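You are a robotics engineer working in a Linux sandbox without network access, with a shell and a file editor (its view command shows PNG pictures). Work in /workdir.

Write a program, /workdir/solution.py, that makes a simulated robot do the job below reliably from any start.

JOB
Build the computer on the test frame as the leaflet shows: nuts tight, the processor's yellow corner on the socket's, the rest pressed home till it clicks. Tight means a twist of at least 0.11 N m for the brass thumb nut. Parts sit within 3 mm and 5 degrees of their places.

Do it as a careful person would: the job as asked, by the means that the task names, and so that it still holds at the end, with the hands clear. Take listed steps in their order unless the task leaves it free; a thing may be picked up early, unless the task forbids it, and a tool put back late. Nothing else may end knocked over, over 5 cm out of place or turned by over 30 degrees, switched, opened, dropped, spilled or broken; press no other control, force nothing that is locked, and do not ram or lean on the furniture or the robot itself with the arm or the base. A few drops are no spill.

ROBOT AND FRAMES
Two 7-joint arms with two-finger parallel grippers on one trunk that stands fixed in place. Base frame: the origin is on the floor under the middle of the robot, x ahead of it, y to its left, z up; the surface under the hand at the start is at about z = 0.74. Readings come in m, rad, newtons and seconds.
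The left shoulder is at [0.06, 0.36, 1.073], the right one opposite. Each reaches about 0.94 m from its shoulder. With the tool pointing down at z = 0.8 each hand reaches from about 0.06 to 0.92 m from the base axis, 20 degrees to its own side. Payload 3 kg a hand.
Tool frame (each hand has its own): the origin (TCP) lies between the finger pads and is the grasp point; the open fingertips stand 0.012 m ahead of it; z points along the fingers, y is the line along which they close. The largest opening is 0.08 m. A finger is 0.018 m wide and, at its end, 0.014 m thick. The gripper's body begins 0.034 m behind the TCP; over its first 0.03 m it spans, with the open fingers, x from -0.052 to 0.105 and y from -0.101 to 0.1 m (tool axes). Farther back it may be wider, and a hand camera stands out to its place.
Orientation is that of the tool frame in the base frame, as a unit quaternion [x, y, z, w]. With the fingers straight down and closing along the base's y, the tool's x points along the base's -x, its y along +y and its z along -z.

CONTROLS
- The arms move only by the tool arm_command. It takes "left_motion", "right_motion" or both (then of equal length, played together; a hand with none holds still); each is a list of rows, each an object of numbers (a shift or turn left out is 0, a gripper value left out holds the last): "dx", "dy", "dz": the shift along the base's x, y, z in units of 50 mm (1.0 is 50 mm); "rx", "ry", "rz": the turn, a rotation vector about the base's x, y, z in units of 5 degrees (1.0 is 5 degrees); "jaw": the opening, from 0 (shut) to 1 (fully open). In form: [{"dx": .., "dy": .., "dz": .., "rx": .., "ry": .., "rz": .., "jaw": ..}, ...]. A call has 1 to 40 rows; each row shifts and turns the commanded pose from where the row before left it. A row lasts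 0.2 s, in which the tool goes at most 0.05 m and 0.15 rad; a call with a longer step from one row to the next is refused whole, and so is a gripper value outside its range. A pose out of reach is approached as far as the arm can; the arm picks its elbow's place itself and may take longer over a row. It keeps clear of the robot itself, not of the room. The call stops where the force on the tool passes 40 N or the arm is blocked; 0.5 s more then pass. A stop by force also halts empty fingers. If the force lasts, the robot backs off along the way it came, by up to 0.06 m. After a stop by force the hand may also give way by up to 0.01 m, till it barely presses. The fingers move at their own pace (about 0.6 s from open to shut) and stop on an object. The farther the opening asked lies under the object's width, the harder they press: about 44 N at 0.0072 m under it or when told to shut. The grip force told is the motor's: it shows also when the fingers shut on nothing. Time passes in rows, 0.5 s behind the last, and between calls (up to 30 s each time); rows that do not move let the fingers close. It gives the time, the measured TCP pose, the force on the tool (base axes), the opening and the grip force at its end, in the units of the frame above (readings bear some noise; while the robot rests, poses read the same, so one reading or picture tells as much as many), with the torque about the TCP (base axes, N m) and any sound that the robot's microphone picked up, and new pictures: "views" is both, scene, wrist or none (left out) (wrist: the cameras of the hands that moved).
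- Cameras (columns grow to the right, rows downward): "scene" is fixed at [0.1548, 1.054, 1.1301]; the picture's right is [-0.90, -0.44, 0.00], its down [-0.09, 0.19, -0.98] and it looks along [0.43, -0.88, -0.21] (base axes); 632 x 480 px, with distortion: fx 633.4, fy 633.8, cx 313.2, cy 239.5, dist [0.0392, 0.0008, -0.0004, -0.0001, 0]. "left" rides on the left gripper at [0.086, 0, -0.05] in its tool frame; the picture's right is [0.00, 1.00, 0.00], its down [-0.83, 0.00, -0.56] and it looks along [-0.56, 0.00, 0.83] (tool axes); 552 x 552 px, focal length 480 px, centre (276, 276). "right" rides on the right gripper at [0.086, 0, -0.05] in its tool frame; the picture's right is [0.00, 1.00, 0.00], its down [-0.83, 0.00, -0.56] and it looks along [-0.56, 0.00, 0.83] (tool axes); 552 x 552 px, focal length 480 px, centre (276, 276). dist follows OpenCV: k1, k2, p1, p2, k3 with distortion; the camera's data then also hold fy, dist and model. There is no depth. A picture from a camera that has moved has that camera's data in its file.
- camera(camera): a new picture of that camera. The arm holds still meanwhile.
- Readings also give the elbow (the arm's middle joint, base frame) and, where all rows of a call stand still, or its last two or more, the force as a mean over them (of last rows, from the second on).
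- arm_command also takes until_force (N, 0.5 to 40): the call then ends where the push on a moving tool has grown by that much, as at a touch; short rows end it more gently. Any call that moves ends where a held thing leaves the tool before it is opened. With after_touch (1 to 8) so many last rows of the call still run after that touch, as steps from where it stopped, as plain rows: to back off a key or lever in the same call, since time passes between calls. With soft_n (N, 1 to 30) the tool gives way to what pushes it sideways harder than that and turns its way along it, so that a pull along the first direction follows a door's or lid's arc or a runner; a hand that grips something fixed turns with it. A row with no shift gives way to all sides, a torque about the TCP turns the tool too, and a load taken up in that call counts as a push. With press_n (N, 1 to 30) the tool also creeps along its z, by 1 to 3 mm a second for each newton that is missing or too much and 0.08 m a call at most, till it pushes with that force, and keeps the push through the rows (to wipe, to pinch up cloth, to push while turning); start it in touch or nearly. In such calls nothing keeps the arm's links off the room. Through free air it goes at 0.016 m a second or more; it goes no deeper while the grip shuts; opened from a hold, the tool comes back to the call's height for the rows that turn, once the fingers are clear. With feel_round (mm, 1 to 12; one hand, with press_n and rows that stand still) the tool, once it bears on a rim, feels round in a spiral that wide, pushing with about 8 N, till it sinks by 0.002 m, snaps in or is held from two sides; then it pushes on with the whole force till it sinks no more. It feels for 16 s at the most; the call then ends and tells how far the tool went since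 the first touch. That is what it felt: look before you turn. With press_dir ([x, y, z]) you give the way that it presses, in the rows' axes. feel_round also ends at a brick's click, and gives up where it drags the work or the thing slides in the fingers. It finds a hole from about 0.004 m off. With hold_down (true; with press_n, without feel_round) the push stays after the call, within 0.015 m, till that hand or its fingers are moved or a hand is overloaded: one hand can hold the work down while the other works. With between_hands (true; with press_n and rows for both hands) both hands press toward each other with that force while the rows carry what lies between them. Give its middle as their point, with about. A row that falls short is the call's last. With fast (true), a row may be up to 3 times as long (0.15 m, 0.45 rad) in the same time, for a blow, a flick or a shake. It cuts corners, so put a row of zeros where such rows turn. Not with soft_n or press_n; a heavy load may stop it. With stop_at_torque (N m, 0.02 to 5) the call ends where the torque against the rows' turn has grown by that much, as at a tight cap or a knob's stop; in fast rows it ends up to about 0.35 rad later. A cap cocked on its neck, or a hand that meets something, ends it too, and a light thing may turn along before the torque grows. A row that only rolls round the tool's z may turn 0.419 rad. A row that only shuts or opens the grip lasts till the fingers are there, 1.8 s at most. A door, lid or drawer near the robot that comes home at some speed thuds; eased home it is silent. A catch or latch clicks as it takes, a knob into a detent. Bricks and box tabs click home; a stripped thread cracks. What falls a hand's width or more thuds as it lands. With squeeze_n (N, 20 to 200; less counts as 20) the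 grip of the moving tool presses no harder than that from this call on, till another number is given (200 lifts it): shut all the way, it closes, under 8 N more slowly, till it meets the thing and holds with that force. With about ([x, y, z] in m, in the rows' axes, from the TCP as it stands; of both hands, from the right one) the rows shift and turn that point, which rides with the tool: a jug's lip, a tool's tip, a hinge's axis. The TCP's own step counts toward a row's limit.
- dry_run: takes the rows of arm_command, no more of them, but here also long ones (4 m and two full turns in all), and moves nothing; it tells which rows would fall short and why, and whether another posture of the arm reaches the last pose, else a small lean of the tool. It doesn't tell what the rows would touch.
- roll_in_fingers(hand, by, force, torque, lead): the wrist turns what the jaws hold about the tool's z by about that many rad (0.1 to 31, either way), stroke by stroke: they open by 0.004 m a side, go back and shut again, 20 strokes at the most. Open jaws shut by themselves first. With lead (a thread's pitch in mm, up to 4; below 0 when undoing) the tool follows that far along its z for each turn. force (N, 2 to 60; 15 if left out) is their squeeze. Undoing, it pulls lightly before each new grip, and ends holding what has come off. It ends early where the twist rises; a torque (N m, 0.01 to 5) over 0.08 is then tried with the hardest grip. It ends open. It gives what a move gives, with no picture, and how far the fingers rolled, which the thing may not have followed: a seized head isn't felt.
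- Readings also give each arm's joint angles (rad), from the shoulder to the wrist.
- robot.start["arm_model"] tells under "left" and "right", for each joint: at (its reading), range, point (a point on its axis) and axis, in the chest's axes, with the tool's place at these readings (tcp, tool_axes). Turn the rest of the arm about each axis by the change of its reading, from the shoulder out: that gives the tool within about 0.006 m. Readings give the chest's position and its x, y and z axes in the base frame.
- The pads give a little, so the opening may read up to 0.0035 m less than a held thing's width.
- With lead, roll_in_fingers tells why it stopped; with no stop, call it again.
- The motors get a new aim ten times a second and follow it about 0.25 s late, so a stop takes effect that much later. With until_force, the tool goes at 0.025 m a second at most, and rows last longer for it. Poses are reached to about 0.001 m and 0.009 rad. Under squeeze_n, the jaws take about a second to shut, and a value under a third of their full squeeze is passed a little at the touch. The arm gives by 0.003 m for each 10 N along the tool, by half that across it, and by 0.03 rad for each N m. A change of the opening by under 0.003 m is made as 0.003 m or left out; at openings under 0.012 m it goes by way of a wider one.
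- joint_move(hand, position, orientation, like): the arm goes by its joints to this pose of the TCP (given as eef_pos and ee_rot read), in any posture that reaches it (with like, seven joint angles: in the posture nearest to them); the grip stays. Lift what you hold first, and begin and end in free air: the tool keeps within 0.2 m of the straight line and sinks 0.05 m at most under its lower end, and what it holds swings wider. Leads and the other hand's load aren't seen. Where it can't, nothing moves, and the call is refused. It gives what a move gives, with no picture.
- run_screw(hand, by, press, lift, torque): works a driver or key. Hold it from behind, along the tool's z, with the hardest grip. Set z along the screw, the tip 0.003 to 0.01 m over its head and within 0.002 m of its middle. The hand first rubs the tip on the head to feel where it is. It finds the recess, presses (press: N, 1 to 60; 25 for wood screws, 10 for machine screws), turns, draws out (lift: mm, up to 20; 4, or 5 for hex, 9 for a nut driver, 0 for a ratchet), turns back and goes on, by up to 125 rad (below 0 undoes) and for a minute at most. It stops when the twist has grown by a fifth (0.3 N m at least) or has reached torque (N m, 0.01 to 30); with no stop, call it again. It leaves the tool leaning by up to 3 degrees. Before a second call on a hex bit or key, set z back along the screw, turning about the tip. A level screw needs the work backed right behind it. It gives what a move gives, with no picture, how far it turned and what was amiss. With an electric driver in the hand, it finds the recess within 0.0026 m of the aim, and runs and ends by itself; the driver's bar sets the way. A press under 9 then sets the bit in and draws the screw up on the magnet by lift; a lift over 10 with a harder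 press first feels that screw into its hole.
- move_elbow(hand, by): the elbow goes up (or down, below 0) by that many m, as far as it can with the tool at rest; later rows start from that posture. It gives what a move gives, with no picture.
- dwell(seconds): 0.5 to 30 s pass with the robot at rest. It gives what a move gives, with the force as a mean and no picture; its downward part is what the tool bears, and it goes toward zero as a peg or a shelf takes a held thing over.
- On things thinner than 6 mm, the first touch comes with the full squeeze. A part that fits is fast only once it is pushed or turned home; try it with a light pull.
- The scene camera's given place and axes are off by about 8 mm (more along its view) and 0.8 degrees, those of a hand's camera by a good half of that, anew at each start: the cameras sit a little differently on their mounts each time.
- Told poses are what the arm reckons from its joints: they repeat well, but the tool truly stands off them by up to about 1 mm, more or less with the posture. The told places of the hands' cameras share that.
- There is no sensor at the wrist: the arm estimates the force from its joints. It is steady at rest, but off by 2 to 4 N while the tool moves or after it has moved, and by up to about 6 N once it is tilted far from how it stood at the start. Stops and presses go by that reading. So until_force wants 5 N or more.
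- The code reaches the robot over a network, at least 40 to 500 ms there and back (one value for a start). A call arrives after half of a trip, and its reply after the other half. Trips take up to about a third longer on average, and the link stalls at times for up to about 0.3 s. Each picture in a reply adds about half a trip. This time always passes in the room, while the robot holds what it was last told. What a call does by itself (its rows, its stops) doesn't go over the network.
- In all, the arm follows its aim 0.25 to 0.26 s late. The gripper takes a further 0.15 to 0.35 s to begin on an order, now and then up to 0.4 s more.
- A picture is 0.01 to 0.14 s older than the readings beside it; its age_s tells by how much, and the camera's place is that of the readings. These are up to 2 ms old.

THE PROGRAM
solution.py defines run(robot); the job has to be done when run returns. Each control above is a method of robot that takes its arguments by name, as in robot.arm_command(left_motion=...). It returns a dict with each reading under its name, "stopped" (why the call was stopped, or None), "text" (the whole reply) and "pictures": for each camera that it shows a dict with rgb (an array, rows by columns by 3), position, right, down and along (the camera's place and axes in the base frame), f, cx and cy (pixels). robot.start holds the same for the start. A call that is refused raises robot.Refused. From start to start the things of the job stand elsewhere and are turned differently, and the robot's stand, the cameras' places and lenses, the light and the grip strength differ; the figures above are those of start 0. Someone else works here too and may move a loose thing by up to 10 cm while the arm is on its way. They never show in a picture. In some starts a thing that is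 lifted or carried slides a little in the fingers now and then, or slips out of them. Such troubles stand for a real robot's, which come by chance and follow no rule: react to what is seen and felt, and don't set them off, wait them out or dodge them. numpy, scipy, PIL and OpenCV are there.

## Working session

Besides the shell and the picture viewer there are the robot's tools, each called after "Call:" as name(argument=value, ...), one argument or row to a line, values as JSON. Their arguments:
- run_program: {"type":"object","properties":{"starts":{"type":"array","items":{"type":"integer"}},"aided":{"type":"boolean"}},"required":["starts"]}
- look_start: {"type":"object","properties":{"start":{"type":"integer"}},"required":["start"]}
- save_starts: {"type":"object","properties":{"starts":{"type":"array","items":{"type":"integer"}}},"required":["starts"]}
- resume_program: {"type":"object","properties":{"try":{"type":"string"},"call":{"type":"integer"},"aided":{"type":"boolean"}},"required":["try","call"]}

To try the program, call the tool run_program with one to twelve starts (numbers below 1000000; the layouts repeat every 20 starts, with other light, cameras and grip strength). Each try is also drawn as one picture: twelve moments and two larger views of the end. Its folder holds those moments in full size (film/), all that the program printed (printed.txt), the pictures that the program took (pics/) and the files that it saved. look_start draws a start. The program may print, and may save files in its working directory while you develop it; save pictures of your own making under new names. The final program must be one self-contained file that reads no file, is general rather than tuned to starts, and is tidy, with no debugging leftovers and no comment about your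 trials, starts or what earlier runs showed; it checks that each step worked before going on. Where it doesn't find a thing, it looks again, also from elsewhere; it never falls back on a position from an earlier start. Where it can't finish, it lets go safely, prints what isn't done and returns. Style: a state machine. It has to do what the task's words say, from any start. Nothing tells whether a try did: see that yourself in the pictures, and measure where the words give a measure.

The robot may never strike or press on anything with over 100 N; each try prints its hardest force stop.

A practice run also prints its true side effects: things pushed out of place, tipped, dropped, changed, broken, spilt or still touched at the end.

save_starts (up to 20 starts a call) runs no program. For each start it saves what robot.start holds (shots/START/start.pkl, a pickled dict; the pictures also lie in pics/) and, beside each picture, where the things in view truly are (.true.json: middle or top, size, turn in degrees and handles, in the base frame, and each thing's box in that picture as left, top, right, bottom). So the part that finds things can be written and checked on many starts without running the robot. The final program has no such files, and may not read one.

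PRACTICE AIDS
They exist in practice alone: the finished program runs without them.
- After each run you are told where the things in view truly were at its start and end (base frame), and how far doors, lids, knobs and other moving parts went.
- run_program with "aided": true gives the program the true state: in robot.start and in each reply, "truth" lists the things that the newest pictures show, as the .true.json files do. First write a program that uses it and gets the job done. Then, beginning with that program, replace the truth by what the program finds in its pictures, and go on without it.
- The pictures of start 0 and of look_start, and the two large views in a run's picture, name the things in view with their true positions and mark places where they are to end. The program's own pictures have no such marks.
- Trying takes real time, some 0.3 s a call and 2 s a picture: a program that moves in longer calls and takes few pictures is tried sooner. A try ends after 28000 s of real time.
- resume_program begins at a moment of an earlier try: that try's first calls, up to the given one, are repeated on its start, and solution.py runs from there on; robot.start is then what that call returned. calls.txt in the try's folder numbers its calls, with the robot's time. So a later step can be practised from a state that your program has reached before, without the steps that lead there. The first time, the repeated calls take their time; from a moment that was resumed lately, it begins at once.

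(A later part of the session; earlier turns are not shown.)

```bash
cd /workdir && cat src/60_job.py
```

```text
# ---------------------------------------------------------------- the job

ATTEMPTS = 12
SURVEY_SPOTS = [(0.48, 0.25), (0.48, -0.05), (0.48, -0.38), (0.72, 0.0), (0.7, 0.3), (0.7, -0.35), (0.4, 0.55), (0.4, -0.62)]
CALIBRATION_VIEWS = [(0.0, 0, 30, 0.28), (0.06, 0, 0, 0.25), (-0.06, 0, 0, 0.25), (0.0, 60, 10, 0.22),
                     (0.0, 0, 0, 0.17), (0.0, -55, 10, 0.22), (0.0, -110, 15, 0.25)]
RING = [(0, 0.16, 0), (0, -0.16, 0), (-0.14, 0, 0), (0.14, 0, 0)]
RUN_TORQUE, SNUG_TORQUE = 0.14, 0.2
PUSH_LIMIT, DRAG_FORCE = 34.0, 10.0


class Job:
    """The state machine: each state is a method that returns the next state."""

    def __init__(self, robot):
        self.robot, self.bench = robot, Bench(robot)
        self.todo = [(kind, seat) for kind in PARTS for seat in kind.seats]
        self.base = self.part = self.arm = self.plan = self.on_base = self.origin = self.last_seen = None
        self.attempts, self.fast, self.base_views = 0, False, []
        self.failed = None
        self.upset = set()

    def run(self):
        state = State.SURVEY
        while state is not State.END:
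            try:
                state = getattr(self, state.name.lower())()
            except (Trouble, self.robot.Refused) as trouble:
                print(f"Trouble in {state.name.lower()}: {trouble}.")
                self.failed = state
                self.attempts += 1
                state = State.END if state is State.FINISH else State.RECOVER if self.attempts <= ATTEMPTS + 2 else State.FINISH
        self.report()

    @property
    def seat(self):
        return self.base.pose @ self.todo[0][1]

    # ------------------------------------------------------------ looking

    def wanted(self, kind):
        """How many loose things of that kind there are."""
        return sum(kind is other for other, _ in self.todo) or int(kind in FURNITURE)

    def take_stock(self, view, arm, kinds):
        """Follows the known things in a picture, and seeks those that are gone and the doubtful ones of these kinds."""
        bench, kinds = self.bench, list(kinds)
        for thing in bench.things:
            others = bench.around(arm, thing)
            if view.sees(thing.points, others).mean() > 0.7 and not follow(thing, view, others):
                kinds.append(thing.kind)
                self.upset.add(thing.kind)
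        for kind in dict.fromkeys(kinds):
            others = bench.around(arm, *[thing for thing in bench.things if thing.score < SURE or thing.kind is kind and kind not in PARTS])
            if self.base and kind is self.base.kind:
                for found in likeliest(detect(kind, view, bench.table, others), lambda kind: 1):
                    self.base.pose, self.base.score = found.pose, found.score
            elif kind in FURNITURE or len(bench.sure(kind)) < self.wanted(kind):
                certain = [thing for thing in bench.things if thing is self.base or thing.kind in FURNITURE and kind in PARTS]
                bench.things = likeliest(bench.things + detect(kind, view, bench.table, others), self.wanted, certain)

    def overlook(self, target, distance, kinds, lean=34.0, arm=None):
        """Takes stock of a spot with the hand that is nearer to it, and tells which that was."""
        bench = self.bench
        for arm in [arm] if arm else sorted(bench.arms, key=lambda arm: np.linalg.norm(arm.shoulder - target)):
            tool = bench.vantage(arm, target, distance, lean=lean)
            if tool is not None:
                bench.travel(arm, tool, FULL_OPENING)
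                self.take_stock(arm.look(), arm, kinds)
                return arm
        return None

    def look_round(self, arm, target, distance):
        """Pictures of a spot from three sides."""
        views = []
        for yaw, lean in ((0, 28), (20, 8), (-20, 8)):
            tool = self.bench.vantage(arm, target, distance, yaw, lean)
            if tool is not None:
                self.bench.travel(arm, tool, FULL_OPENING)
                views.append(arm.look())
        return views

    def seek(self, kind, spot):
        """The part if it is near that spot: at a glance while nothing has upset its kind, else by a hunt."""
        bench = self.bench
        arm = self.overlook(spot, 0.32, [kind])
        near = sorted((thing for thing in bench.all(kind) if apart(thing.pose, pose(spot)) < 0.17), key=lambda thing: apart(thing.pose, pose(spot)))
        sure = [thing for thing in near if thing.score >= SURE]
        if sure and (kind is BOARD or kind not in self.upset):
            return sure[0]
        if arm is None or kind is BOARD and not arm.calibrated:
            return None
        if not arm.calibrated:
            self.calibrate(arm)
        return self.hunt(arm, kind, spot, near)

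    def hunt(self, arm, kind, spot, hunches):
        """Looks round a spot for a part that may lie anyhow and on anything, then closely at the likeliest finds."""
        bench, far, finds = self.bench, self.look_round(arm, spot, 0.3), []
        built_in = [Thing(kind, self.base.pose @ seat) for seat in kind.seats[:-self.wanted(kind)]]
        others = bench.around(arm, *hunches) + built_in
        for step in (90, 30):
            if far and not any(find.score >= PLAIN_TO_SEE and apart(find.pose, pose(spot)) < 0.09 for find in finds):
                finds = track_down(kind, far, bench.table, bench.table + np.array([3, 27, 60]) * MM, 0.15, others, hunches, 3, step)
        finds.sort(key=lambda find: 0.5 * apart(find.pose, pose(spot)) - find.score)
        for _ in range(3):
            if not finds or finds[0].score < LIKELY:
                break
            find = finds[0]
            alike = [other for other in finds if np.linalg.norm(other.middle - find.middle) < 0.03]
            finds = [other for other in finds if other not in alike]
            bench.things.append(find)
            views = self.look_round(arm, find.middle, 0.13 + 1.2 * find.radius)
            bench.forget(find)
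            part = track_down(kind, views + far, bench.table, [find.foot + 3 * MM], 0.03 + 1.5 * find.radius, others, alike)[0]
            if part.score >= FOUND:
                part.score = max(part.score, SURE)
                bench.things = likeliest(bench.things, self.wanted, [part] + [thing for thing in bench.things if thing.kind is not kind])
                return part
        return None

    def find_base(self):
        """Looks for the frame, with all that is on it, till it shows again."""
        for spot in [self.base.pose[:2, 3], *SURVEY_SPOTS]:
            if not self.base.score:
                self.overlook(np.r_[spot, self.bench.table], 0.42, [self.base.kind])
        if not self.base.score:
            raise Trouble("the test frame is not to be found")

    def calibrate(self, arm):
        """Learns how the hand's camera sits from pictures of the mainboard."""
        bench = self.bench
        board = self.base if self.base.kind is not FRAME else bench.all(BOARD)[0]
        views = []
        for aside, yaw, lean, distance in CALIBRATION_VIEWS:
            tool = bench.vantage(arm, board.pose[:3, 3] + [0, aside, 0], distance, yaw * arm.sign, lean)
            if tool is not None:
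                bench.travel(arm, tool, FULL_OPENING)
                views.append(arm.look())
        if not calibrate(board, views):
            board.score = 0.0
            raise Trouble("the mainboard is not where it was")
        arm.calibrated = True
        for leaflet in bench.all(LEAFLET) * (not bench.other(arm).calibrated):
            self.overlook(leaflet.middle, 0.5, [], lean=0, arm=arm)

    def measure_base(self, arm, tool):
        """Measures the frame or board from two sides, with the hand turned as at the tool pose."""
        bench, yaw, self.base_views = self.bench, tool_yaw(tool), []
        bare = self.base.kind is FRAME
        middle = self.base.pose[:3, 3] if bare else (self.base.pose[:3, 3] + self.seat[:3, 3]) / 2
        for aside in (-0.05, 0.05):
            place = bench.vantage(arm, middle + turn("z", yaw)[:, 1] * aside, 0.27 if bare else 0.22, yaw, lean=12)
            if place is not None:
                bench.travel(arm, place, FULL_OPENING)
                self.base_views.append(arm.look())
        self.locate_base(arm, self.base_views, level(14, 3), level(2, 0.3) + sliding(UP, 5))

    def examine(self, arm, thing, tool, opening):
        """Measures a thing from above and a little aside, then from where the hand comes down to the tool pose."""
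        bench = self.bench
        over = arm.viewpoint(thing.middle, 0.11 + 1.2 * thing.radius, tool[:3, :3], max(20 - 450 * thing.radius, 0))
        bench.make_way(arm, tool[:3, 3])
        others = bench.around(arm, thing)

        def merit(place):
            seen = Sight(place, arm.mount, opening).sees(thing.points, [thing, *others]).mean()
            return arm.reaches(place), seen + 5 * min(bench.room(arm, place, opening), 2 * TRAVEL_GAP)

        bench.travel(arm, max((shifted(over, aside * tool[:3, 1]) for aside in (-0.045, 0.045)), key=merit), opening)
        views = [arm.look()]
        ray = thing.middle - views[0].eye[:3, 3]
        search(thing, views, level(7, 6) + sliding(ray, 4), spread(30, 30, 3, 0.2, 0.2, 30), others)
        if thing.support < RECOGNISED / 2:
            raise Trouble(f"the {thing.kind.name} is not where it was")
        bench.travel(arm, shifted(tool, way_out(tool) * 0.045), opening)
        views.append(arm.look())
        search(thing, views, sliding(ray, 12), UNTILTED, others)
        search(thing, views, level(5, 0.5), UNTILTED, others)
        tilted = Body(thing.shape, thing.pose)
        adjust([tilted], views, [thing.kind.freedom], others, thing.pose[:3, :3], reaches=(6, 5, 4, 3, 2, 1.5, 1.5))
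        if tilted.support > thing.support + 0.05:
            thing.pose, thing.support, thing.weakest = tilted.pose, tilted.support, tilted.weakest
        if thing.weakest < 0.7 * RECOGNISED:
            raise Trouble(f"the {thing.kind.name} is not where it was")
        return views

    def watch_load(self, arm, degrees=15):
        """Takes a picture, and notes it if the held part has slid in the fingers, or swung by up to so many degrees."""
        view, part = arm.look(), arm.load
        if arm.shut:
            raise Trouble(f"the {part.kind.name} has slipped out")
        view.load = slid(Body(arm.likeness, part.pose), view, degrees)
        if view.load.support < RECOGNISED / 3:
            self.adopt(Plan(self.plan.pick))
            raise Trouble(f"the {part.kind.name} lies askew in the fingers")
        part.pose, arm.grip = view.load.pose, inverse(view.tool) @ view.load.pose
        return view

    def locate_base(self, arm, views, *searches):
        base, others = Body(self.base.shape, self.base.pose), self.bench.around(arm, self.base)
        for ranges in searches * bool(views):
            search(base, views, ranges, STANDING, others)
        if base.support < RECOGNISED or base.weakest < RECOGNISED / 2:
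            self.base.score = 0.0
            raise Trouble("the test frame is not where it was")
        self.base.pose = levelled(base.pose)

    # ------------------------------------------------------------ handling

    def grasp(self, option):
        """Closes the fingers on the part and works out how it sits in them."""
        arm, hold, part = option.arm, option.hold, self.part
        self.examine(arm, part, part.pose @ hold.pose, option.opening)
        tool = part.pose @ hold.pose
        tool = shifted(tool, -way_out(tool) * hold.dig)
        arm.move(shifted(tool, way_out(tool) * 0.035))
        arm.settle(shifted(tool, way_out(tool) * 0.035))
        if arm.play(arm.path(arm.aim, [tool], 0.005), until_force=7):
            arm.settle(tool)
        elif np.linalg.norm(difference(tool, arm.pose)[:3]) > 2 * MM:
            raise Trouble(f"the fingers met something on their way to the {part.kind.name}")
        arm.set_jaws(0)
        view = arm.look()
        if arm.shut or hold.square and not arm.holds(hold.width):
            raise Trouble(f"the fingers did not get the {part.kind.name}")
        felt = difference(inverse(view.tool) @ part.pose @ hold.pose, np.eye(4)) * [1, 0, 1, 0, 1, 0]
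        seen = Body(part.shape, view.tool @ nudged(np.eye(4), felt) @ inverse(hold.pose))
        if abs(hold.width - arm.opening) > 4.5 * MM:
            search(seen, [view], sliding(view.tool[:3, 1], (hold.width - arm.opening) / 2 / MM), CLAMPED, axes=view.tool[:3, :3])
            hold = hold._replace(width=arm.opening + MM)
        adjust([seen], [view], [CLAMPED], axes=view.tool[:3, :3])
        felt += difference(inverse(view.tool) @ seen.pose @ hold.pose, np.eye(4)) * [0, 1, 0, 1, 0, 1]
        arm.load, arm.hold, arm.grip = part, hold, nudged(np.eye(4), felt) @ inverse(hold.pose)
        part.pose = view.tool @ arm.grip
        arm.likeness, self.arm = view.likeness(part), arm

    def release(self, arm, opening, way=None):
        """Opens the fingers and draws them off."""
        arm.load = None
        arm.set_jaws(max(opening, arm.opening + 3 * MM))
        way = way_out(arm.pose) if way is None else way
        arm.move(shifted(arm.aim, way * 0.035), step=0.01)

    def bear_over(self, arm, tool):
        """Brings the shut fingers to just above the tool pose."""
        self.bench.travel(arm, raised(tool, 0.025), 0.0)
        arm.set_jaws(0)
        arm.move(raised(tool, 3 * MM), step=0.01)
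        arm.settle(raised(tool, 3 * MM))

    def free_arc(self, arm, place, opening):
        """The highest yaw and the width (rad) of the widest arc through which the hand can roll."""
        yaws = arm.azimuth(place) - 45 * arm.sign + np.arange(-WRIST_TRAVEL + 7, WRIST_TRAVEL, 5)
        bodies = self.bench.fixed(self.part)
        runs, run = [], 0
        for yaw in yaws:
            tool = pose(place[:3, 3], facing(yaw))
            room = [gaps(hand_shape(opening).solids, tool, b).min() - 7 * MM * (b in self.bench.all(LEAFLET)) for b in bodies]
            run = run + 1 if min(room) > 0.5 * MM else 0
            runs.append((min(run - 1, 44) * 5, -abs(arm.wrist(tool) - 110), yaw))
        width, _, yaw = max(runs)
        if width < 20:
            raise Trouble("there is no room to turn the nut")
        return yaw, np.radians(width)

    def adopt(self, plan):
        """Takes up a plan, and notes where on the frame or board it is to end."""
        self.plan = plan
        if plan.seating.arm:
            self.on_base = inverse(self.base.pose) @ plan.seating.place

    def onward(self):
        """What is to be done next with the part in the hand."""
        if self.arm is self.plan.seating.arm:
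            return State.INSERT
        return State.HAND_OVER if self.plan.meeting.arm else State.SET_ASIDE

    def afresh(self):
        """What is to be done next when a part has been put elsewhere."""
        self.upset.add(self.part.kind)
        self.attempts += 1
        return State.FIND if self.attempts <= ATTEMPTS else State.FINISH

    # ------------------------------------------------------------ states

    def survey(self):
        """Finds the frame and the trays from high up, then the leaflet behind them and the parts in the trays."""
        bench = self.bench
        for spot in SURVEY_SPOTS:
            if not all(bench.sure(kind) for kind in (FRAME, *TRAYS)):
                self.overlook(np.r_[spot, bench.table], 0.5, (FRAME, *TRAYS), lean=20)
        if not bench.all(FRAME):
            raise Trouble("the test frame is not to be found")
        self.base = bench.all(FRAME)[0]
        for aside in (0, 0.15, -0.15):
            if not bench.sure(LEAFLET):
                self.overlook(self.base.pose[:3, 3] + [0.27, aside, 0.13], 0.5, [LEAFLET], lean=0)
        for tray, kinds in ((PARTS_TRAY, PARTS[2:]), (BOARD_TRAY, PARTS[:2])):
            for thing in bench.all(tray):
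                thing.score = 0.0
                self.overlook(thing.pose[:3, 3], 0.4, [tray, *kinds])
        bench.ground, self.upset = TABLE, set()
        return State.CHOOSE

    def choose(self):
        """Ticks off the step that is done and takes up the next."""
        bench = self.bench
        if self.part:
            kind, seat = self.todo.pop(0)
            print(f"Fitted: {kind.name}.")
            bench.forget(self.part)
            if kind is BOARD:
                shape, self.base.pose = joined(BOARD.shape, FRAME.shape, inverse(seat)), levelled(self.part.pose)
            else:
                shape = joined(self.base.shape, kind.shape, seat)
            self.base.shape, self.base.kind = shape, replace(BOARD, name="computer", shape=shape, support=0, seats=())
        self.part = self.last_seen = self.origin = self.failed = None
        self.attempts, bench.misses = 0, []
        return State.FIND if self.todo else State.FINISH

    def find(self):
        """Looks for the step's part: where it was, round there, then all over the table."""
        bench, kind = self.bench, self.todo[0][0]
        if self.part and self.part.kind is kind:
            self.last_seen = self.part.middle
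        self.part, self.fast, bench.whim = None, False, min(0.2 * self.attempts, 1)
        spots = [thing.middle for thing in sorted(bench.all(kind), key=lambda thing: apart(thing.pose, self.seat))]
        if self.last_seen is not None:
            spots = [self.last_seen, *spots, *self.last_seen + np.array(RING)]
        spots += [thing.pose[:3, 3] for thing in bench.all(BOARD_TRAY) + bench.all(PARTS_TRAY) + [self.base]]
        self.part = next(filter(None, (self.seek(kind, np.r_[spot[:2], bench.table + 0.01]) for spot in spots + SURVEY_SPOTS)), None)
        if self.part is None:
            self.attempts += ATTEMPTS // 2
            raise Trouble(f"the {kind.name} is not to be found")
        if kind is not BOARD or self.origin is None or apart(self.part.pose, self.base.pose) > 0.19:
            self.find_base()
        return State.PICK

    def pick(self):
        """Plans the part's way onto its seat and picks it up, or first what is in that way."""
        bench, part = self.bench, self.part
        if self.origin is not None and apart(part.pose, self.seat) < 3 * MM and tilt(part.pose) < 12:
            if part.kind is NUT:
                part.pose = raised(self.seat, 4 * MM)
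                return State.SCREW
            if self.failed is State.INSERT:
                return State.INSPECT
        plan = bench.plan(part, self.seat) if self.base.score else bench.lifting(part)
        if plan is None:
            self.part, plan = bench.clearing(part, self.seat)
        if plan is None:
            return State.DRAG
        self.adopt(plan)
        pick, _, seating = plan
        for arm in filter(None, (pick.arm, seating.arm)):
            if not arm.calibrated:
                self.calibrate(arm)
                return State.FIND
        if seating.arm:
            self.measure_base(seating.arm, seating.place @ seating.hold.pose)
        bench.make_way(pick.arm, self.seat[:3, 3])
        bench.misses.append((pick.arm, pick.place @ pick.hold.pose))
        self.grasp(pick)
        bench.misses.pop()
        if self.origin is None and self.part is part:
            self.origin = part.pose
        pick.arm.move(raised(pick.arm.aim, 0.02), step=0.005)
        return self.onward()

    def hand_over(self):
        """Shows a part that has toppled about upright to the other hand, which takes it from above."""
        bench, giver = self.bench, self.arm
        goal = self.plan.meeting.place @ inverse(giver.grip)
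        if tilt(giver.pose) > 130:
            bench.travel(giver, pose(goal[:3, 3], facing(tool_yaw(goal))))
        bench.travel(giver, goal)
        self.watch_load(giver, 45 if self.failed is State.HAND_OVER and self.part.radius > 0.03 else 15)
        if np.linalg.norm(difference(self.part.pose, self.plan.meeting.place)[3:]) > 0.12:
            self.adopt(bench.relayed(self.plan.pick._replace(hold=giver.hold._replace(pose=inverse(giver.grip))), self.part, self.seat))
            raise Trouble(f"the {self.part.kind.name} has swung in the fingers")
        self.part.shape = self.part.kind.shape
        self.grasp(self.plan.meeting)
        self.release(giver, giver.hold.width + 10 * MM, -giver.pose[:3, 2])
        giver.move(shifted(giver.aim, -0.2 * giver.pose[:3, 2] * [1, 1, 0]))
        bench.straighten(giver)
        return State.INSERT

    def set_aside(self):
        """Lays the held part down: where it came from, or else where the hands can get at it better."""
        bench, arm, part, option = self.bench, self.arm, self.part, NO_OPTION
        if tilt(arm.pose) < 130:
            bench.travel(arm, pose(arm.pose[:3, 3], facing(tool_yaw(arm.pose))))
        if self.origin is not None and (self.plan.seating.arm or part.kind is BOARD):
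            option = bench.option(arm, arm.hold, self.origin, part)
        if option.cost == np.inf:
            option = bench.free_place(arm, part, self.seat if part.kind is self.todo[0][0] else None)
        if option.cost == np.inf:
            raise Trouble(f"there is no place to lay the {part.kind.name} down")
        goal = raised(option.place @ inverse(arm.grip), 0.015)
        bench.travel(arm, raised(goal, 0.02))
        if arm.play(arm.path(arm.aim, [goal], 0.005), until_force=7):
            arm.settle(goal)
            arm.press(8)
        self.release(arm, option.opening)
        return self.afresh()

    def drag(self):
        """Draws a part that no hand can get at into the open, under the shut fingertips."""
        arm, tool, shift = self.bench.dragging(self.part)
        self.bear_over(arm, tool)
        arm.press(DRAG_FORCE)
        arm.play(arm.path(arm.aim, [shifted(arm.aim, shift)], 0.004), press_n=DRAG_FORCE, press_dir=[0, 0, -1])
        self.part.pose = shifted(self.part.pose, (arm.pose[:3, 3] - tool[:3, 3]) * [1, 1, 0])
        arm.move(raised(arm.pose, 0.03))
        return self.afresh()

    def insert(self):
        """Lowers the held part into its socket, feeling for it if need be, and lets go."""
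        bench, arm, part = self.bench, self.arm, self.part
        kind = part.kind

        def goal(height):
            return raised(self.base.pose @ self.on_base @ inverse(arm.grip), height * MM)

        def height():
            return (part.pose[2, 3] - self.seat[2, 3]) / MM

        bench.travel(arm, goal(kind.rim + 45))
        self.watch_load(arm)
        arm.move(goal(kind.rim + 14), step=0.005, until_force=7)
        near = self.watch_load(arm)
        if kind is not BOARD:
            self.locate_base(arm, self.base_views + [near], level(1, 0.2))
        hover, force = (kind.rim + 8, 16) if kind in SLOTTED else (kind.rim + 5, 8)
        arm.move(goal(hover))
        arm.settle(goal(hover), apply(arm.grip, part.shape.points[::5]), 0.35 * MM)
        arm.clicked = False
        arm.press(5)
        if kind in SLOTTED and height() < kind.rim + 2:
            arm.press(force)
        if height() > max(kind.rim - 3, 3.2) and not arm.clicked:
            arm.press(force, rows=3, feel_round=min(2 + self.attempts, 4))
        if height() > max(kind.rim - 1.5, 3.2) and not arm.clicked:
            raise Trouble(f"the {kind.name} does not go in")
        self.fast = arm.clicked
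        self.release(arm, self.plan.seating.opening)
        return State.INSPECT

    def inspect(self):
        """Checks by eye that the part is in its socket, and at the end that it is right down."""
        bench, arm, part = self.bench, self.arm, self.part
        kind = part.kind
        swings = (0,) if self.failed is not State.INSPECT else (90, -90, 45, -45)
        tools = [pose(part.middle + UP * 0.015, facing(tool_yaw(arm.pose) + swing)) for swing in swings]
        views = self.examine(arm, part, max(tools, key=lambda tool: min(bench.room(arm, raised(tool, 0.045)), TRAVEL_GAP) * arm.reaches(tool)), FULL_OPENING)
        if kind is not BOARD:
            self.locate_base(arm, views, level(3, 1))
        error = inverse(self.seat) @ part.pose
        askew = 0 if kind is NUT else abs(wrap(heading(error[:3, 0]), 360 / kind.turns))
        home = self.fast or kind.fixing is State.CHOOSE
        leeway = 1 if kind in (NUT, PROCESSOR) else 2
        if np.linalg.norm(error[:2, 3]) > 2.5 * MM * leeway or askew > 4 or tilt(error) > (2.5 * leeway if home else 6):
            raise Trouble(f"the {kind.name} sits askew")
        if error[2, 3] > (1.4 * leeway if home else kind.rim + 1.5) * MM:
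            raise Trouble(f"the {kind.name} sits too high")
        if kind is PROCESSOR and misturned(part, views):
            raise Trouble("the processor's yellow corner is not on the socket's")
        return State.CHOOSE if home else kind.fixing

    def screw(self):
        """Runs the nut down stroke by stroke till the torque rises, then snugs it."""
        arm, opening, rolled = self.arm, 25 * MM, 0.0
        centre, lowest = self.part.pose[:3, 3] + UP * NUT_HOLD, self.seat[2, 3] + NUT_HOLD
        yaw, arc = self.free_arc(arm, raised(self.seat, NUT_HOLD), opening)
        self.bench.travel(arm, pose(centre + UP * 0.03, facing(yaw)), opening)
        arm.settle(pose(centre + UP * 0.03, facing(yaw)))
        arm.move(pose(centre, facing(yaw)), step=0.005, until_force=7)

        def stroke(angle, torque):
            """The hand gives way as it rolls, which tells where the nut's axis is."""
            arm.roll_to(pose(centre, facing(yaw)))
            before = arm.pose
            angle, tight = arm.roll(min(angle, arc), torque)
            swing = (arm.pose @ inverse(before))[:2]
            if np.trace(swing[:, :2]) < 0:
                axis = np.linalg.solve(np.eye(2) - swing[:, :2], arm.pose[:2, 3] - swing[:, :2] @ before[:2, 3])
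                centre[:2] += 0.6 * (axis - centre[:2])
            centre[2] = max(centre[2] - angle / (2 * np.pi) * THREAD_LEAD * MM, lowest)
            return angle, tight

        while not self.fast and rolled < 70:
            angle, tight = stroke(arc, RUN_TORQUE)
            rolled += max(angle, 0.5)
            if tight:
                stroke(1.2, SNUG_TORQUE)
                self.fast = stroke(0.6, RUN_TORQUE)[1]
        self.release(arm, opening)
        if not self.fast:
            raise Trouble("the thumb nut does not get tight")
        self.part.pose = self.seat
        return State.INSPECT

    def push(self):
        """Bears down on the part with shut fingertips, a little more each time, till it clicks."""
        bench, arm, part = self.bench, self.arm, self.part
        tips = raised(part.pose @ offset(*part.kind.top), 12 * MM)[:3, 3]
        lowest = self.seat[2, 3] + (part.kind.top[2] + 12 - 3) * MM
        tools = [pose(tips, facing(heading(self.base.pose[:3, 0]) + yaw)) for yaw in (0, 90, 180, 270)]

        def awkward(tool):
            room = [gaps(hand_shape(0).solids, raised(tool, -2 * MM), body, UP * 0.04) for body in bench.fixed(part)]
            return crowding(np.concatenate(room)) + abs(arm.wrist(tool) - arm.wrist(arm.pose)) / 900

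        tool = min(filter(arm.reaches, tools), key=awkward)
        self.bear_over(arm, tool)
        for _ in range(30):
            going = arm.play([raised(arm.aim, -1.5 * MM)] * 2, views="none")
            if not going or arm.clicked or arm.force[2] > PUSH_LIMIT or arm.pose[2, 3] < lowest:
                break
        part.pose = raised(part.pose, min(arm.pose[2, 3] - tips[2], 0))
        self.fast = arm.clicked
        arm.move(raised(arm.pose, 0.03))
        if not self.fast:
            raise Trouble(f"the {part.kind.name} does not click")
        return State.INSPECT

    def recover(self):
        """Gets the hands free, sees where things stand and decides where to take the step up again."""
        bench = self.bench
        if self.part:
            self.upset.add(self.part.kind)
        for arm in bench.arms:
            if arm.load:
                arm.set_jaws(0)
            if arm.load and arm.shut:
                bench.forget(arm.load)
                arm.load = None
            awry = arm.jammed or tilt(arm.pose) < 130 and not arm.load
            if bench.room(arm, arm.pose) < TRAVEL_GAP and tilt(arm.pose) > 130:
                if not arm.load:
                    arm.set_jaws(arm.opening + 8 * MM)
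                arm.play(arm.path(arm.aim, [shifted(arm.aim, 0.04 * way_out(arm.aim))], 0.01))
            if awry:
                bench.straighten(arm)
        holder = next((arm for arm in bench.arms if arm.load), None)
        if self.attempts > ATTEMPTS:
            return State.SET_ASIDE if holder and self.failed is not State.SET_ASIDE else State.FINISH
        if self.base is None:
            return State.SURVEY
        if holder:
            return State.SET_ASIDE if self.attempts % 3 == 0 or not self.base.score else self.onward()
        again = self.failed is State.SCREW or self.failed in (State.PUSH, State.INSPECT) and self.attempts % 2
        if not self.fast and not again:
            return State.FIND
        self.overlook(self.base.pose[:3, 3], 0.38, [])
        self.find_base()
        if self.fast:
            self.part.pose = self.seat
        return State.CHOOSE if self.fast and self.attempts >= 3 else State.INSPECT

    def finish(self):
        """Lowers and lets go of anything still held, and takes both hands clear."""
        for arm in self.bench.arms:
            if arm.load:
                arm.play(arm.path(arm.aim, [raised(arm.aim, self.bench.table - arm.aim[2, 3])]), until_force=6)
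                self.release(arm, arm.hold.width + 8 * MM)
        for arm in self.bench.arms * (self.base is not None):
            self.bench.carry(arm, self.bench.berth(arm, self.base.pose[:3, 3], 0.4))
        return State.END

    def report(self):
        if self.todo:
            print(f"Not done: {', '.join(kind.name for kind, _ in self.todo)}.")
        else:
            print("The computer is built.")


def run(robot):
    Job(robot).run()
```

```bash
cd /workdir && cat > chk.py <<'EOF'
import ast, builtins, symtable, sys, importlib.util
src=open('solution.py').read()
spec=importlib.util.spec_from_file_location('sol','solution.py'); m=importlib.util.module_from_spec(spec); sys.modules['sol']=m; spec.loader.exec_module(m)
g=set(dir(m))|set(dir(builtins))
def walk(t):
    for s in t.get_symbols():
        if s.is_global() and s.is_referenced() and s.get_name() not in g: print('undefined',s.get_name(),'in',t.get_name())
    for c in t.get_children(): walk(c)
walk(symtable.symtable(src,'s','exec'))
tree=ast.parse(src)
import re
names=[n.name for n in ast.walk(tree) if isinstance(n,(ast.FunctionDef,ast.ClassDef))]
for n in tree.body:
    if isinstance(n,ast.Assign):
        for t in ast.walk(n):
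            if isinstance(t,ast.Name) and isinstance(t.ctx,ast.Store): names.append(t.id)
    if isinstance(n,(ast.Import,ast.ImportFrom)):
        names+= [(a.asname or a.name) for a in n.names]
for n in names:
    if len(re.findall(r'\b'+re.escape(n)+r'\b',src))<2: print('unused',n)
# attributes used but never defined
attrs={n.attr for n in ast.walk(tree) if isinstance(n,ast.Attribute) and isinstance(n.value,ast.Name) and n.value.id in('self','bench','arm','giver')}
defd={n.attr for n in ast.walk(tree) if isinstance(n,ast.Attribute) and isinstance(n.ctx,ast.Store)}|set(names)|{n.target.id for n in ast.walk(tree) if isinstance(n,ast.AnnAssign) and isinstance(n.target,ast.Name)}
print('attrs?',attrs-defd)
print('maxlen',max(map(len,src.splitlines())))
EOF
OMP_NUM_THREADS=1 python3 chk.py; sed -n 1,30p solution.py; grep -n "#" solution.py | head -60; free -m
```

```text
undefined a in top
undefined b in top
undefined z in top
undefined y in top
undefined x in top
unused survey
unused choose
unused hand_over
unused set_aside
unused drag
unused insert
unused inspect
unused screw
unused recover
unused finish
unused RESTING
attrs? set()
maxlen 158
"""Builds the computer on the test frame, step by step as its leaflet shows."""

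import re
from collections import namedtuple
from contextlib import suppress
from copy import copy
from dataclasses import dataclass, replace
from enum import Enum, IntEnum, auto
from functools import cached_property, lru_cache
from itertools import chain, islice, product

import cv2
import numpy as np
from scipy.optimize import least_squares
from scipy.spatial.transform import Rotation

MM = 0.001
UP = np.array([0.0, 0.0, 1.0])
DOWN = np.diag([-1.0, 1.0, -1.0])


class Trouble(Exception):
    """A step did not work out as expected."""


# ---------------------------------------------------------------- geometry

def pose(position=(0, 0, 0), rotation=np.eye(3)):
    matrix = np.eye(4)
    matrix[:3, :3] = rotation
26:# ---------------------------------------------------------------- geometry
125:# ---------------------------------------------------------------- shapes (mm)
458:# ---------------------------------------------------------------- the things of the job
477:# dig: how much lower the fingertips may go, right down to what a thin part lies on.
539:    toppled: Shape = None           # its shape when it does not stand, if more shows then
540:    support: float = FLOOR          # height over the table at which it usually stands
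541:    poses: tuple = (np.eye(3),)     # the ways in which it can lie
542:    turns: int = 1                  # how often it looks the same in a full turn
544:    seats: tuple = ()               # its places on the frame or the board
545:    rim: float = 0.0                # height over its seat at which it meets its socket
546:    fixing: State = State.CHOOSE    # what makes it fast
547:    top: tuple = (0, 0, 0)          # where to push it home
632:# ---------------------------------------------------------------- vision
648:# For each colour: its lowest hue, its highest, its highest in a glare, and its least tint.
1115:# ---------------------------------------------------------------- arms
1119:FOLDED, CRAMPED = 0.26, 0.31    # from shoulder to wrist: the least, and where the elbow has to swing in
1282:# ---------------------------------------------------------------- the bench
1345:    # ------------------------------------------------------------ choosing holds
1491:    # ------------------------------------------------------------ getting about
1556:# ---------------------------------------------------------------- the job
1594:    # ------------------------------------------------------------ looking
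1764:    # ------------------------------------------------------------ handling
1840:    # ------------------------------------------------------------ states
               total        used        free      shared  buff/cache   available
Mem:            3984         393        3139          13         696        3591
Swap:              0           0           0
```

```bash
cd /workdir && cat src/40_motion.py
```

```text
# ---------------------------------------------------------------- arms

WRIST_TRAVEL = 152.0
ARM_LENGTH, WRIST_OFFSET, HAND_LENGTH = 0.712, 0.088, 0.2104
FOLDED, CRAMPED = 0.26, 0.31    # from shoulder to wrist: the least, and where the elbow has to swing in


class Arm:
    """One arm, moved to absolute poses, with what it holds."""

    def __init__(self, robot, side):
        self.robot, self.side = robot, side
        self.sign = 1 if side == "left" else -1
        self.shoulder = np.array(robot.start["arm_model"][side]["point"][0]) + robot.start["chest position"]
        self.clicked = self.calibrated = self.jammed = False
        self.load = self.hold = self.grip = self.likeness = None
        self.note(robot.start)
        self.aim, self.mount = self.pose, Mount(self.picture, self.pose)

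    def note(self, reply):
        side = self.side
        self.pose = pose(reply[side + "_eef_pos"], Rotation.from_quat(reply[side + "_ee_rot"]).as_matrix())
        self.force, self.opening = np.array(reply[side + "_force"]), reply[side + "_grip_width"]
        self.joints, self.elbow = np.array(reply[side + "_joint angles"]), np.array(reply[side + "_elbow"])
        self.text, self.stopped, self.picture = reply["text"], reply["stopped"], reply["pictures"].get(side)
        for sound in re.findall(r"snap|pop", " ".join(re.findall(r"heard:.*", self.text))):
            self.clicked = sound == "snap"
        if self.load:
            self.load.pose = self.pose @ self.grip

    def azimuth(self, tool):
        return heading(tool[:3, 3] - self.shoulder)

    def wrist(self, tool):
        """The yaw of a tool pose, counted from the middle of the wrist's travel."""
        return wrap(tool_yaw(tool) - self.azimuth(tool) + 45 * self.sign)

    def stretch(self, tool):
        """The share of the arm's length that a tool pose needs."""
        x, y, z = self.span(tool) @ tool[:3, :3]
        return np.hypot(np.hypot(x, y) - WRIST_OFFSET, z) / ARM_LENGTH

    def span(self, tool):
        """The way from the shoulder to the wrist."""
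        return tool[:3, 3] - HAND_LENGTH * tool[:3, 2] - self.shoulder

    def cramped(self, tool):
        return np.linalg.norm(self.span(tool)[:2]) < CRAMPED

    def reaches(self, tool):
        x, y, _ = (0.27 * UP - 0.65 * self.span(tool)) @ tool[:3, :3]
        rolls = [self.wrist(tool), self.wrist(tool) - 60 * self.sign * self.cramped(tool), wrap(heading([x, y]) + 45 * self.sign)]
        clear = np.linalg.norm(self.span(tool)[:2] + [0, 2 * self.shoulder[1]]) > CRAMPED
        return clear and np.linalg.norm(self.span(tool)) >= FOLDED and self.stretch(tool) < 1 and np.abs(rolls).max() < WRIST_TRAVEL

    def unfolded(self, tool):
        """The tool pose, moved out from the shoulder if the arm cannot fold up so far."""
        span = self.span(tool)
        scale = np.sqrt(max(FOLDED ** 2 - span[2] ** 2, 0)) / np.linalg.norm(span[:2])
        return shifted(tool, span * [1, 1, 0] * max(scale - 1, 0))

    def holds(self, width):
        """Whether the fingers stand as on a thing of that width, or on a somewhat narrower step of it."""
        return max(min(width - 4.5 * MM, 0.7 * width), width / 3) < self.opening < width + 2 * MM

    @property
    def shut(self):
        return self.opening < 0.7 * MM

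    def play(self, path, jaw=None, **options):
        """Runs rows through these poses. False if the call ended early."""
        steps = []
        for start, goal in zip([self.aim] + path, path):
            twist = difference(goal, start)
            count = int(np.linalg.norm(twist[:3]) / 0.049) + 1
            row = dict(zip(("dx", "dy", "dz", "rx", "ry", "rz"), (twist / spread(50, 50, 50, 5, 5, 5) / count).tolist()))
            if jaw is not None:
                row["jaw"] = float(np.clip(jaw / FULL_OPENING, 0, 1))
            steps += [(row, nudged(start, twist * (k + 1) / count)) for k in range(count)]
        for first in range(0, len(steps), 40):
            rows, places = zip(*steps[first:first + 40])
            self.note(self.robot.arm_command(**{self.side + "_motion": list(rows)}, **options))
            self.aim, self.jammed = places[-1], "out of reach" in self.text
            if self.stopped or self.jammed:
                self.aim = self.pose
                return False
        if "press_n" in options:
            self.aim = self.pose
        elif np.linalg.norm(self.force) < 5 and not options:
            self.aim = shifted(self.aim, (self.pose[:3, 3] - self.aim[:3, 3]) / 2)
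        return True

    def path(self, start, goals, step=0.04):
        """Straight ways through the goals, turning the way round that the wrist allows."""
        way = []
        for goal in goals:
            yaw = self.wrist(goal) - self.wrist(start) + wrap(self.azimuth(goal) - self.azimuth(start))
            rest = Rotation.from_matrix(turn("z", -yaw) @ goal[:3, :3] @ start[:3, :3].T).as_rotvec()
            shift = goal[:3, 3] - start[:3, 3]
            count = int(max(np.linalg.norm(shift) / step, (abs(np.radians(yaw)) + np.linalg.norm(rest)) / 0.14)) + 1
            way += [pose(start[:3, 3] + shift * s, turn("z", yaw * s) @ spin(rest * s) @ start[:3, :3])
                    for s in np.arange(1, count + 1) / count] + [goal]
            start = goal
        return [self.unfolded(place) for place in way]

    def move(self, *goals, step=0.04, **options):
        if not self.play(self.path(self.aim, goals, step), **options):
            raise Trouble(f"the {self.side} hand was stopped on its way")

    def settle(self, goal, points=np.zeros((1, 3)), within=0.7 * MM):
        """Corrects the tool's pose till the points (in its frame) are where the goal has them."""
        goal = self.unfolded(goal)
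        for _ in range(8):
            if np.linalg.norm((apply(goal, points) - apply(self.pose, points))[:, :2], axis=1).max() < within:
                break
            self.move(goal)

    def set_jaws(self, opening):
        self.play([self.aim], jaw=opening)

    def press(self, force, rows=12, **options):
        """Creeps down till the hand bears on something with that force."""
        self.play([self.aim] * rows, press_n=force, press_dir=[0, 0, -1], **options)

    def roll(self, angle, torque):
        """One stroke on a thumb nut: how far the fingers rolled, and whether they met the torque."""
        self.note(self.robot.roll_in_fingers(hand=self.side, by=angle, force=15, torque=torque, lead=THREAD_LEAD))
        self.aim = self.pose
        rolled = re.search(r"fingers rolled: (-?[\d.]+)", self.text)
        return float(rolled[1]) if rolled else 0.0, "rose to the torque" in self.text

    def roll_to(self, goal):
        """Rolls the open hand round its own axis, then makes up the rest of the way."""
        angle = np.radians(self.wrist(self.aim) - self.wrist(goal))
        shares = np.linspace(0, 1, int(abs(angle) / 0.4) + 2)[1:]
        if not self.play([self.aim @ pose(rotation=spin(UP * angle * share)) for share in shares] + [goal, goal]):
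            raise Trouble(f"the {self.side} hand was stopped on its way")

    def swing(self, goal):
        """Goes by the joints to a tool pose that points down, into the arm's plain posture, if it can."""
        pan, roll = np.radians([-self.sign * self.azimuth(goal), self.sign * self.wrist(goal) - 45])
        like = np.array([pan - 0.3, self.joints[1], 0.3, self.joints[3], 0.2, 0.8, roll])
        with suppress(self.robot.Refused):
            self.note(self.robot.joint_move(hand=self.side, position=goal[:3, 3].tolist(), like=like.tolist(),
                                            orientation=Rotation.from_matrix(goal[:3, :3]).as_quat().tolist()))
            self.aim, self.jammed = self.pose, False

    def untwist(self, roomy):
        """Brings the upper arm back to its plain posture, or without room for that just the elbow back up."""
        if self.cramped(self.pose) or tilt(self.pose) < 130:
            return
        aside = turn("z", heading(self.span(self.pose)))[:, 1]
        if roomy and not -0.3 < self.joints[2] < 0.8:
            self.swing(self.aim)
        elif abs((self.elbow - self.shoulder) @ aside) > 0.15:
            self.note(self.robot.move_elbow(hand=self.side, by=0.3))

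    def look(self):
        self.note(self.robot.arm_command(**{self.side + "_motion": [{}]}, views="wrist"))
        return View(self.picture, self.pose, self.mount, self.opening)

    def viewpoint(self, target, distance, rotation, above=0.0):
        """The tool pose from which a point shows in the picture's middle, or so many degrees above it."""
        ray = self.mount.told[:3, :3] @ turn("x", above)[:, 2]
        return pose(target - rotation @ (self.mount.told[:3, 3] + distance * ray), rotation)
```

```bash
cd /workdir && cat src/50_bench.py
```

```text
# ---------------------------------------------------------------- the bench

TABLE_HEIGHT = 0.74
TRAVEL_GAP = 12 * MM
ELBOW_ROOM = 0.38

Option = namedtuple("Option", "cost arm hold opening place")
NO_OPTION = Option(np.inf, None, None, None, None)
Plan = namedtuple("Plan", "pick meeting seating", defaults=[NO_OPTION] * 2)


def cheapest(options):
    return min(options, key=lambda option: option.cost, default=NO_OPTION)


def feasible(options):
    return sorted((option for option in options if option.cost < np.inf), key=lambda option: option.cost)


class Bench:
    """What is known to be on the table, and how the hands get about among it."""

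    def __init__(self, robot):
        self.arms = [Arm(robot, side) for side in ("left", "right")]
        self.table, self.ground = TABLE_HEIGHT, UNEXPLORED
        self.things, self.misses = [], []
        self.chance, self.whim = np.random.default_rng(0), 0.0

    def other(self, arm):
        return self.arms[arm is self.arms[0]]

    def all(self, kind):
        return [thing for thing in self.things if thing.kind is kind]

    def sure(self, kind):
        return [thing for thing in self.all(kind) if thing.score >= SURE]

    def forget(self, thing):
        self.things = [other for other in self.things if other is not thing]

    def without(self, thing, *instead):
        """The bench as it would be with a thing gone or replaced."""
        bench = copy(self)
        bench.things = [other for other in self.things if other is not thing] + list(instead)
        return bench

    def around(self, arm, *without):
        """Everything but this arm's hand, its load and the things named."""
        other = self.other(arm)
        return [Body(hand_shape(other.opening), other.pose)] + [thing for thing in self.things if thing not in (arm.load, *without)]

    def fixed(self, *without):
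        """The table and what is on it, but for the things named."""
        return [Body(self.ground, pose(UP * self.table))] + [thing for thing in self.things if thing not in without]

    def room(self, arm, tool, opening=None):
        """The least gap round the hand and its load at a tool pose."""
        moving = [(hand_shape(max(arm.opening, opening or 0)).solids, tool)]
        if arm.load:
            moving.append((arm.load.shape.solids, tool @ arm.grip))
        bodies = self.around(arm)[:1] + self.fixed(arm.load)
        return min(gaps(*solids, body).min() for body in bodies for solids in moving)

    # ------------------------------------------------------------ choosing holds

    def option(self, arm, hold, place, part, giver=()):
        """The best opening for the fingers round the part if it stands at place, and how awkward that is."""
        tool = place @ hold.pose
        if tool[2, 2] > -0.7 or not arm.reaches(tool):
            return NO_OPTION
        widest = hand_shape(FULL_OPENING).solids
        bodies = [body for body in [*self.fixed(part), *giver] if gaps(widest, tool, body, UP * 0.06).min() < 0.04]
        cost = hold.cost + 0.1 * (arm.wrist(tool) / WRIST_TRAVEL) ** 4 + 0.3 * arm.stretch(tool) ** 12
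        across, unseen = -arm.sign * tool[1, 3] - 0.15, apply(inverse(hold.pose), part.shape.points)[:, 0].max() - 0.07
        cost += 0.2 * arm.cramped(tool) + 3 * max(across, 0) + 10 * max(unseen, 0) + self.whim * self.chance.random()
        options = []
        for margin in np.array([6, 4, 2.5, 1.6]) * MM:
            opening = min(hold.width + 2 * margin, FULL_OPENING)
            room = [gaps(hand_shape(opening).solids, tool, body, way_out(tool) * 0.06) for body in bodies]
            options.append(Option(cost + crowding(np.concatenate(room + [[margin, margin]])), arm, hold, opening, place))
        return cheapest(options)

    def seating(self, held, part, seat):
        """The best of the part's like turns on its seat, sooner the one that it has."""
        options = []
        for k in range(part.kind.turns):
            option = self.option(held.arm, held.hold, seat @ offset(yaw=360 * k / part.kind.turns), part)
            if option.cost < np.inf:
                options.append(option._replace(cost=option.cost + abs(difference(option.place, held.place)[5]) / 15))
        return cheapest(options)

    def direct(self, pick, part, seat):
        return Plan(pick, seating=self.seating(pick, part, seat))

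    def relayed(self, pick, part, seat):
        """The plan in which the part, held from its side, is shown about upright to the other hand."""
        giver, taker, options = pick.arm, self.other(pick.arm), []
        rise = 90 - tilt(pick.hold.pose)
        if rise < -25:
            return Plan(pick)
        rotation = turn("z", -90 * giver.sign) @ turn("y", max(rise - 15, 0)) @ turn("z", -heading(pick.hold.pose[:3, 2]))
        for shift in product((-0.04, -0.1), (0.0, 0.08, 0.16, -0.08), (0.2, 0.25)):
            place = pose(seat[:3, 3] * [1, 1, 0] + UP * self.table + shift, rotation)
            hand = Body(hand_shape(pick.hold.width), place @ pick.hold.pose)
            if giver.reaches(hand.pose) and giver.stretch(hand.pose) < 0.95:
                if all(gaps(hand.shape.solids, hand.pose, body).min() > 0.025 for body in self.fixed(part)):
                    options += [self.option(taker, hold, place, part, [hand]) for hold in part.kind.holds]
            if cheapest(options).cost < 1 + pick.hold.cost:
                break
        for meeting in feasible(options)[:8]:
            seating = self.seating(meeting, part, seat)
            if seating.cost < np.inf:
                return Plan(pick, meeting, seating._replace(cost=meeting.cost + seating.cost))
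        return Plan(pick)

    def picks(self, part, holds):
        """The ways to take the part, the best first. One that has failed counts for less, and not at all after a second time."""
        options = []
        for option in feasible([self.option(arm, hold, part.pose, part) for arm in self.arms for hold in holds]):
            ways = [difference(tool, part.pose @ option.hold.pose) for arm, tool in self.misses if arm is option.arm]
            count = sum(np.linalg.norm(way / spread(20, 20, 20, 25, 25, 25)) < 1 for way in ways)
            options += [option._replace(cost=option.cost + count)] * int(count < 2)
        return feasible(options)

    def plan(self, part, seat):
        """How best to pick the part up and get it onto its seat without laying it down; None if there is no such way."""
        def ways():
            yield self.direct, part.kind.holds
            yield self.relayed, part.kind.holds
            yield self.relayed, part.kind.giving_holds * int(tilt(part.pose) > 30)

        for planner, holds in ways():
            plans = (planner(pick, part, seat) for pick in self.picks(part, holds))
            plans = list(islice((plan for plan in plans if plan.seating.arm), 10))
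            if plans:
                return min(plans, key=lambda plan: plan.pick.cost + plan.seating.cost)
        return None

    def lifting(self, part):
        """The plan just to pick the part up, however it lies; None if no hand can get at it."""
        kind = part.kind
        picks = self.picks(part, kind.holds) or self.picks(part, kind.any_holds) or self.picks(part, kind.skew_holds)
        return Plan(picks[0]) if picks else None

    def clearing(self, part, seat):
        """What to take elsewhere, and how, to get nearer to a plan: a thing in the way, else the part itself."""
        loose = [thing for thing in self.things if thing.kind in PARTS and thing is not part and thing.score]
        near = [thing for thing in loose if thing.kind not in SLOTTED or tilt(thing.pose) > 30]
        near = sorted(near, key=lambda thing: gaps(part.shape.solids, part.pose, thing).min())[:3]
        blockers = [thing for thing in near if self.without(thing).plan(part, seat)]
        for thing in chain(blockers, [part], (thing for thing in near if self.without(thing).lifting(part))):
            if plan := self.lifting(thing):
                return thing, plan
        return part, None

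    def dragging(self, part):
        """The arm, its pose with shut fingertips on the part, and the shift that draws the part more into the open."""
        bodies, lifted, shifts, choices = self.fixed(part), raised(part.pose, 1.5 * MM), [], []
        front = min(thing.pose[0, 3] for thing in self.things if thing.kind not in PARTS) - 0.14

        def room(solids, place, sweep=np.zeros(3)):
            return np.concatenate([gaps(solids, place, body, sweep) for body in bodies])

        flat = Body(part.shape, resting(part.shape, squared(part.pose[:3, :3]), 0))
        flat = shifted(flat.pose, (part.middle - flat.middle) * [1, 1, 0] + UP * part.foot)
        aligned = heading(min(flat[:3, :3].T, key=lambda axis: abs(axis[2])))
        least = np.minimum(room(part.shape.solids, lifted), MM) - 0.5 * MM
        for length, angle in product((0.016, 0.03, 0.05, 0.08, 0.12), aligned + np.arange(0, 360, 15)):
            shift = length * turn("z", angle)[:, 0]
            graze = max((least - room(part.shape.solids, lifted, shift)).max(), 0)
            if part.middle[0] + shift[0] > min(front, part.middle[0] - 0.01) and graze < 5 * MM:
                hemmed = np.exp(-room(part.shape.solids, shifted(flat, shift))[1:].clip(0) / (20 * MM)).sum()
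                shifts.append((2 * hemmed + 10 * length + graze / MM, shift))
        over = part.middle + UP * 0.2
        tips = over + UP * (12 * MM - distances(apply(inverse(part.pose), over), -part.pose[2:3, :3], part.shape.solids, 0)[0])
        for cost, shift in sorted(shifts, key=lambda choice: choice[0])[:14]:
            picks = self.without(part).picks(Thing(part.kind, shifted(flat, shift)), part.kind.holds + part.kind.any_holds)
            cost += min([pick.cost for pick in picks] + [10]) + 3 * self.whim * self.chance.random()
            for arm, yaw in product(self.arms, aligned + np.arange(0, 360, 45)):
                tool, hand = pose(tips, facing(yaw)), hand_shape(0).solids
                if arm.reaches(tool) and arm.reaches(shifted(tool, shift)):
                    crowded = crowding(np.r_[room(hand, tool, shift), room(hand, tool, UP * 0.06)])
                    choices.append((cost + crowded + 3 * arm.stretch(tool), arm, tool, shift))
        cost, *choice = min(choices, key=lambda choice: choice[0], default=[np.inf])
        if cost == np.inf:
            raise Trouble(f"no hand can get at the {part.kind.name}")
        return choice

    def free_place(self, arm, part, seat):
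        """A roomy place in a tray for the held part to lie flat: if may be, one from which it can get to the seat."""
        options, bodies, held = [], self.fixed(part), part.pose[:3, :3]
        along = heading(min(squared(held).T, key=lambda axis: abs(axis[2])))
        for tray, yaw, askew in product(self.all(BOARD_TRAY) + self.all(PARTS_TRAY), (0, 90, -90, 180), (False, True)):
            yaw += wrap(heading(tray.pose[:3, 0]) - along, 90)
            rest = resting(part.shape, turn("z", yaw) @ (held if askew else squared(held)))
            drop = max((FLOOR + 1) * MM - Body(hand_shape(arm.hold.width + 8 * MM), rest @ arm.hold.pose).foot, 0)
            for x, y in product(np.arange(-90, 91, 30), np.arange(-110, 111, 27.5)):
                place = shifted(rest, (tray.pose @ offset(x, y))[:3, 3])
                room = [gaps(part.shape.solids, raised(place, 2 * MM), body, UP * 0.1) for body in bodies]
                cost = crowding(np.concatenate(room) / 5) + max(either.stretch(place @ arm.hold.pose) for either in self.arms) ** 8
                if cost < np.inf:
                    option = self.option(arm, arm.hold, raised(place, drop), part)
                    options.append(option._replace(cost=option.cost + cost + abs(yaw) / 900 + 10 * askew + 100 * drop, place=place))
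        for option in feasible(options)[:30] * (seat is not None):
            laid = Thing(part.kind, option.place)
            if self.without(part, laid).plan(laid, seat):
                return option
        return cheapest(options)

    # ------------------------------------------------------------ getting about

    def carry(self, arm, goal, opening=None):
        """Takes the hand, with what it holds, up, across and down to the goal, as low as is safe."""
        start = arm.aim
        low, high = sorted((start[2, 3], goal[2, 3]))
        for height, detour in product([*high + np.arange(0, 0.36, 0.01), *np.arange(high, low, -0.03)[1:], low], (0.0, 0.12)):
            up, over = raised(start, max(height - start[2, 3], 0)), raised(goal, height - goal[2, 3])
            across = [shifted(up, [-detour, 0, 0]), shifted(over, [-detour, 0, 0])] * (detour > 0) + [over]
            if all(arm.stretch(p) < 1 and self.room(arm, p, opening) > TRAVEL_GAP for p in [up] + arm.path(up, across)):
                if opening is not None and height > start[2, 3]:
                    arm.move(up)
                    up = arm.aim
                arm.move(up, *across, goal, jaw=opening)
                return arm.untwist(not arm.load and self.room(arm, goal) > 0.07)
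        raise Trouble(f"there is no free way for the {arm.side} hand")

    def above(self, arm, tool, opening=None):
        """The tool pose, or the nearest above it with room all round."""
        for height in np.arange(0, 0.2, 0.005):
            if self.room(arm, raised(tool, height), opening) > TRAVEL_GAP:
                return raised(tool, height)
        raise Trouble(f"there is no room for the {arm.side} hand")

    def berth(self, arm, beside, height=0.24):
        """Where the hand waits, off to its own side of a place."""
        spot = [np.clip(beside[0], 0.42, 0.5), beside[1] + (ELBOW_ROOM + 0.04) * arm.sign, self.table + height]
        return self.above(arm, pose(spot, facing(0)))

    def park(self, arm, beside):
        """Takes the hand off to its own side of a place, unless it is there."""
        if (arm.pose[1, 3] - beside[1]) * arm.sign < ELBOW_ROOM:
            self.carry(arm, self.berth(arm, beside))

    def straighten(self, arm):
        """Gets an arm that points sideways, or is bent to a joint's end, up and back into its plain posture."""
        beside = max(self.other(arm).pose[:3, 3], np.zeros(3), key=lambda spot: spot[1] * arm.sign)
        arm.play(arm.path(arm.aim, [raised(arm.aim, max(self.table + 0.24 - arm.aim[2, 3], 0))]))
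        if arm.pose[2, 3] > self.table + 0.17:
            arm.swing(self.berth(arm, beside, 0.3))

    def make_way(self, arm, target):
        """Gets the other hand, if it is empty, out of this one's way to the target."""
        if not self.other(arm).load:
            self.park(self.other(arm), target)

    def travel(self, arm, tool, opening=None):
        """Takes the hand to the tool pose, or as near above it as there is room; close to the shoulder, from farther out."""
        self.make_way(arm, tool[:3, 3])
        if arm.cramped(tool) and not arm.load and (arm.joints[2] < -0.3 or not arm.cramped(arm.pose) and apart(tool, arm.pose) > 0.15):
            porch = np.r_[arm.shoulder[:2], self.table + 0.22] + turn("z", arm.azimuth(tool))[:, 0] * (CRAMPED + 0.07)
            self.carry(arm, self.above(arm, pose(porch, facing(tool_yaw(tool))), opening), opening)
        self.carry(arm, self.above(arm, tool, opening), opening)

    def vantage(self, arm, target, distance, yaw=0.0, lean=34.0):
        """The free pose in easy reach, most like the one asked for, from which the camera looks at the target."""
        self.make_way(arm, target)
        turns = product((0, 30, -30, 60, -60, 90, -90, 135, -135, 180), (0, -12, -24, -36, -48), (1, 0.85, 1.2))
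        for swing, tip, scale in sorted(turns, key=lambda t: abs(t[0]) / 60 - t[1] / 12 + 8 * abs(t[2] - 1)):
            tool = arm.viewpoint(target, distance * scale, facing(yaw + swing, lean + tip))
            if arm.reaches(tool) and 0.31 < arm.stretch(tool) < 0.97 and self.room(arm, tool, FULL_OPENING) > 2 * TRAVEL_GAP:
                return tool
        return None
```

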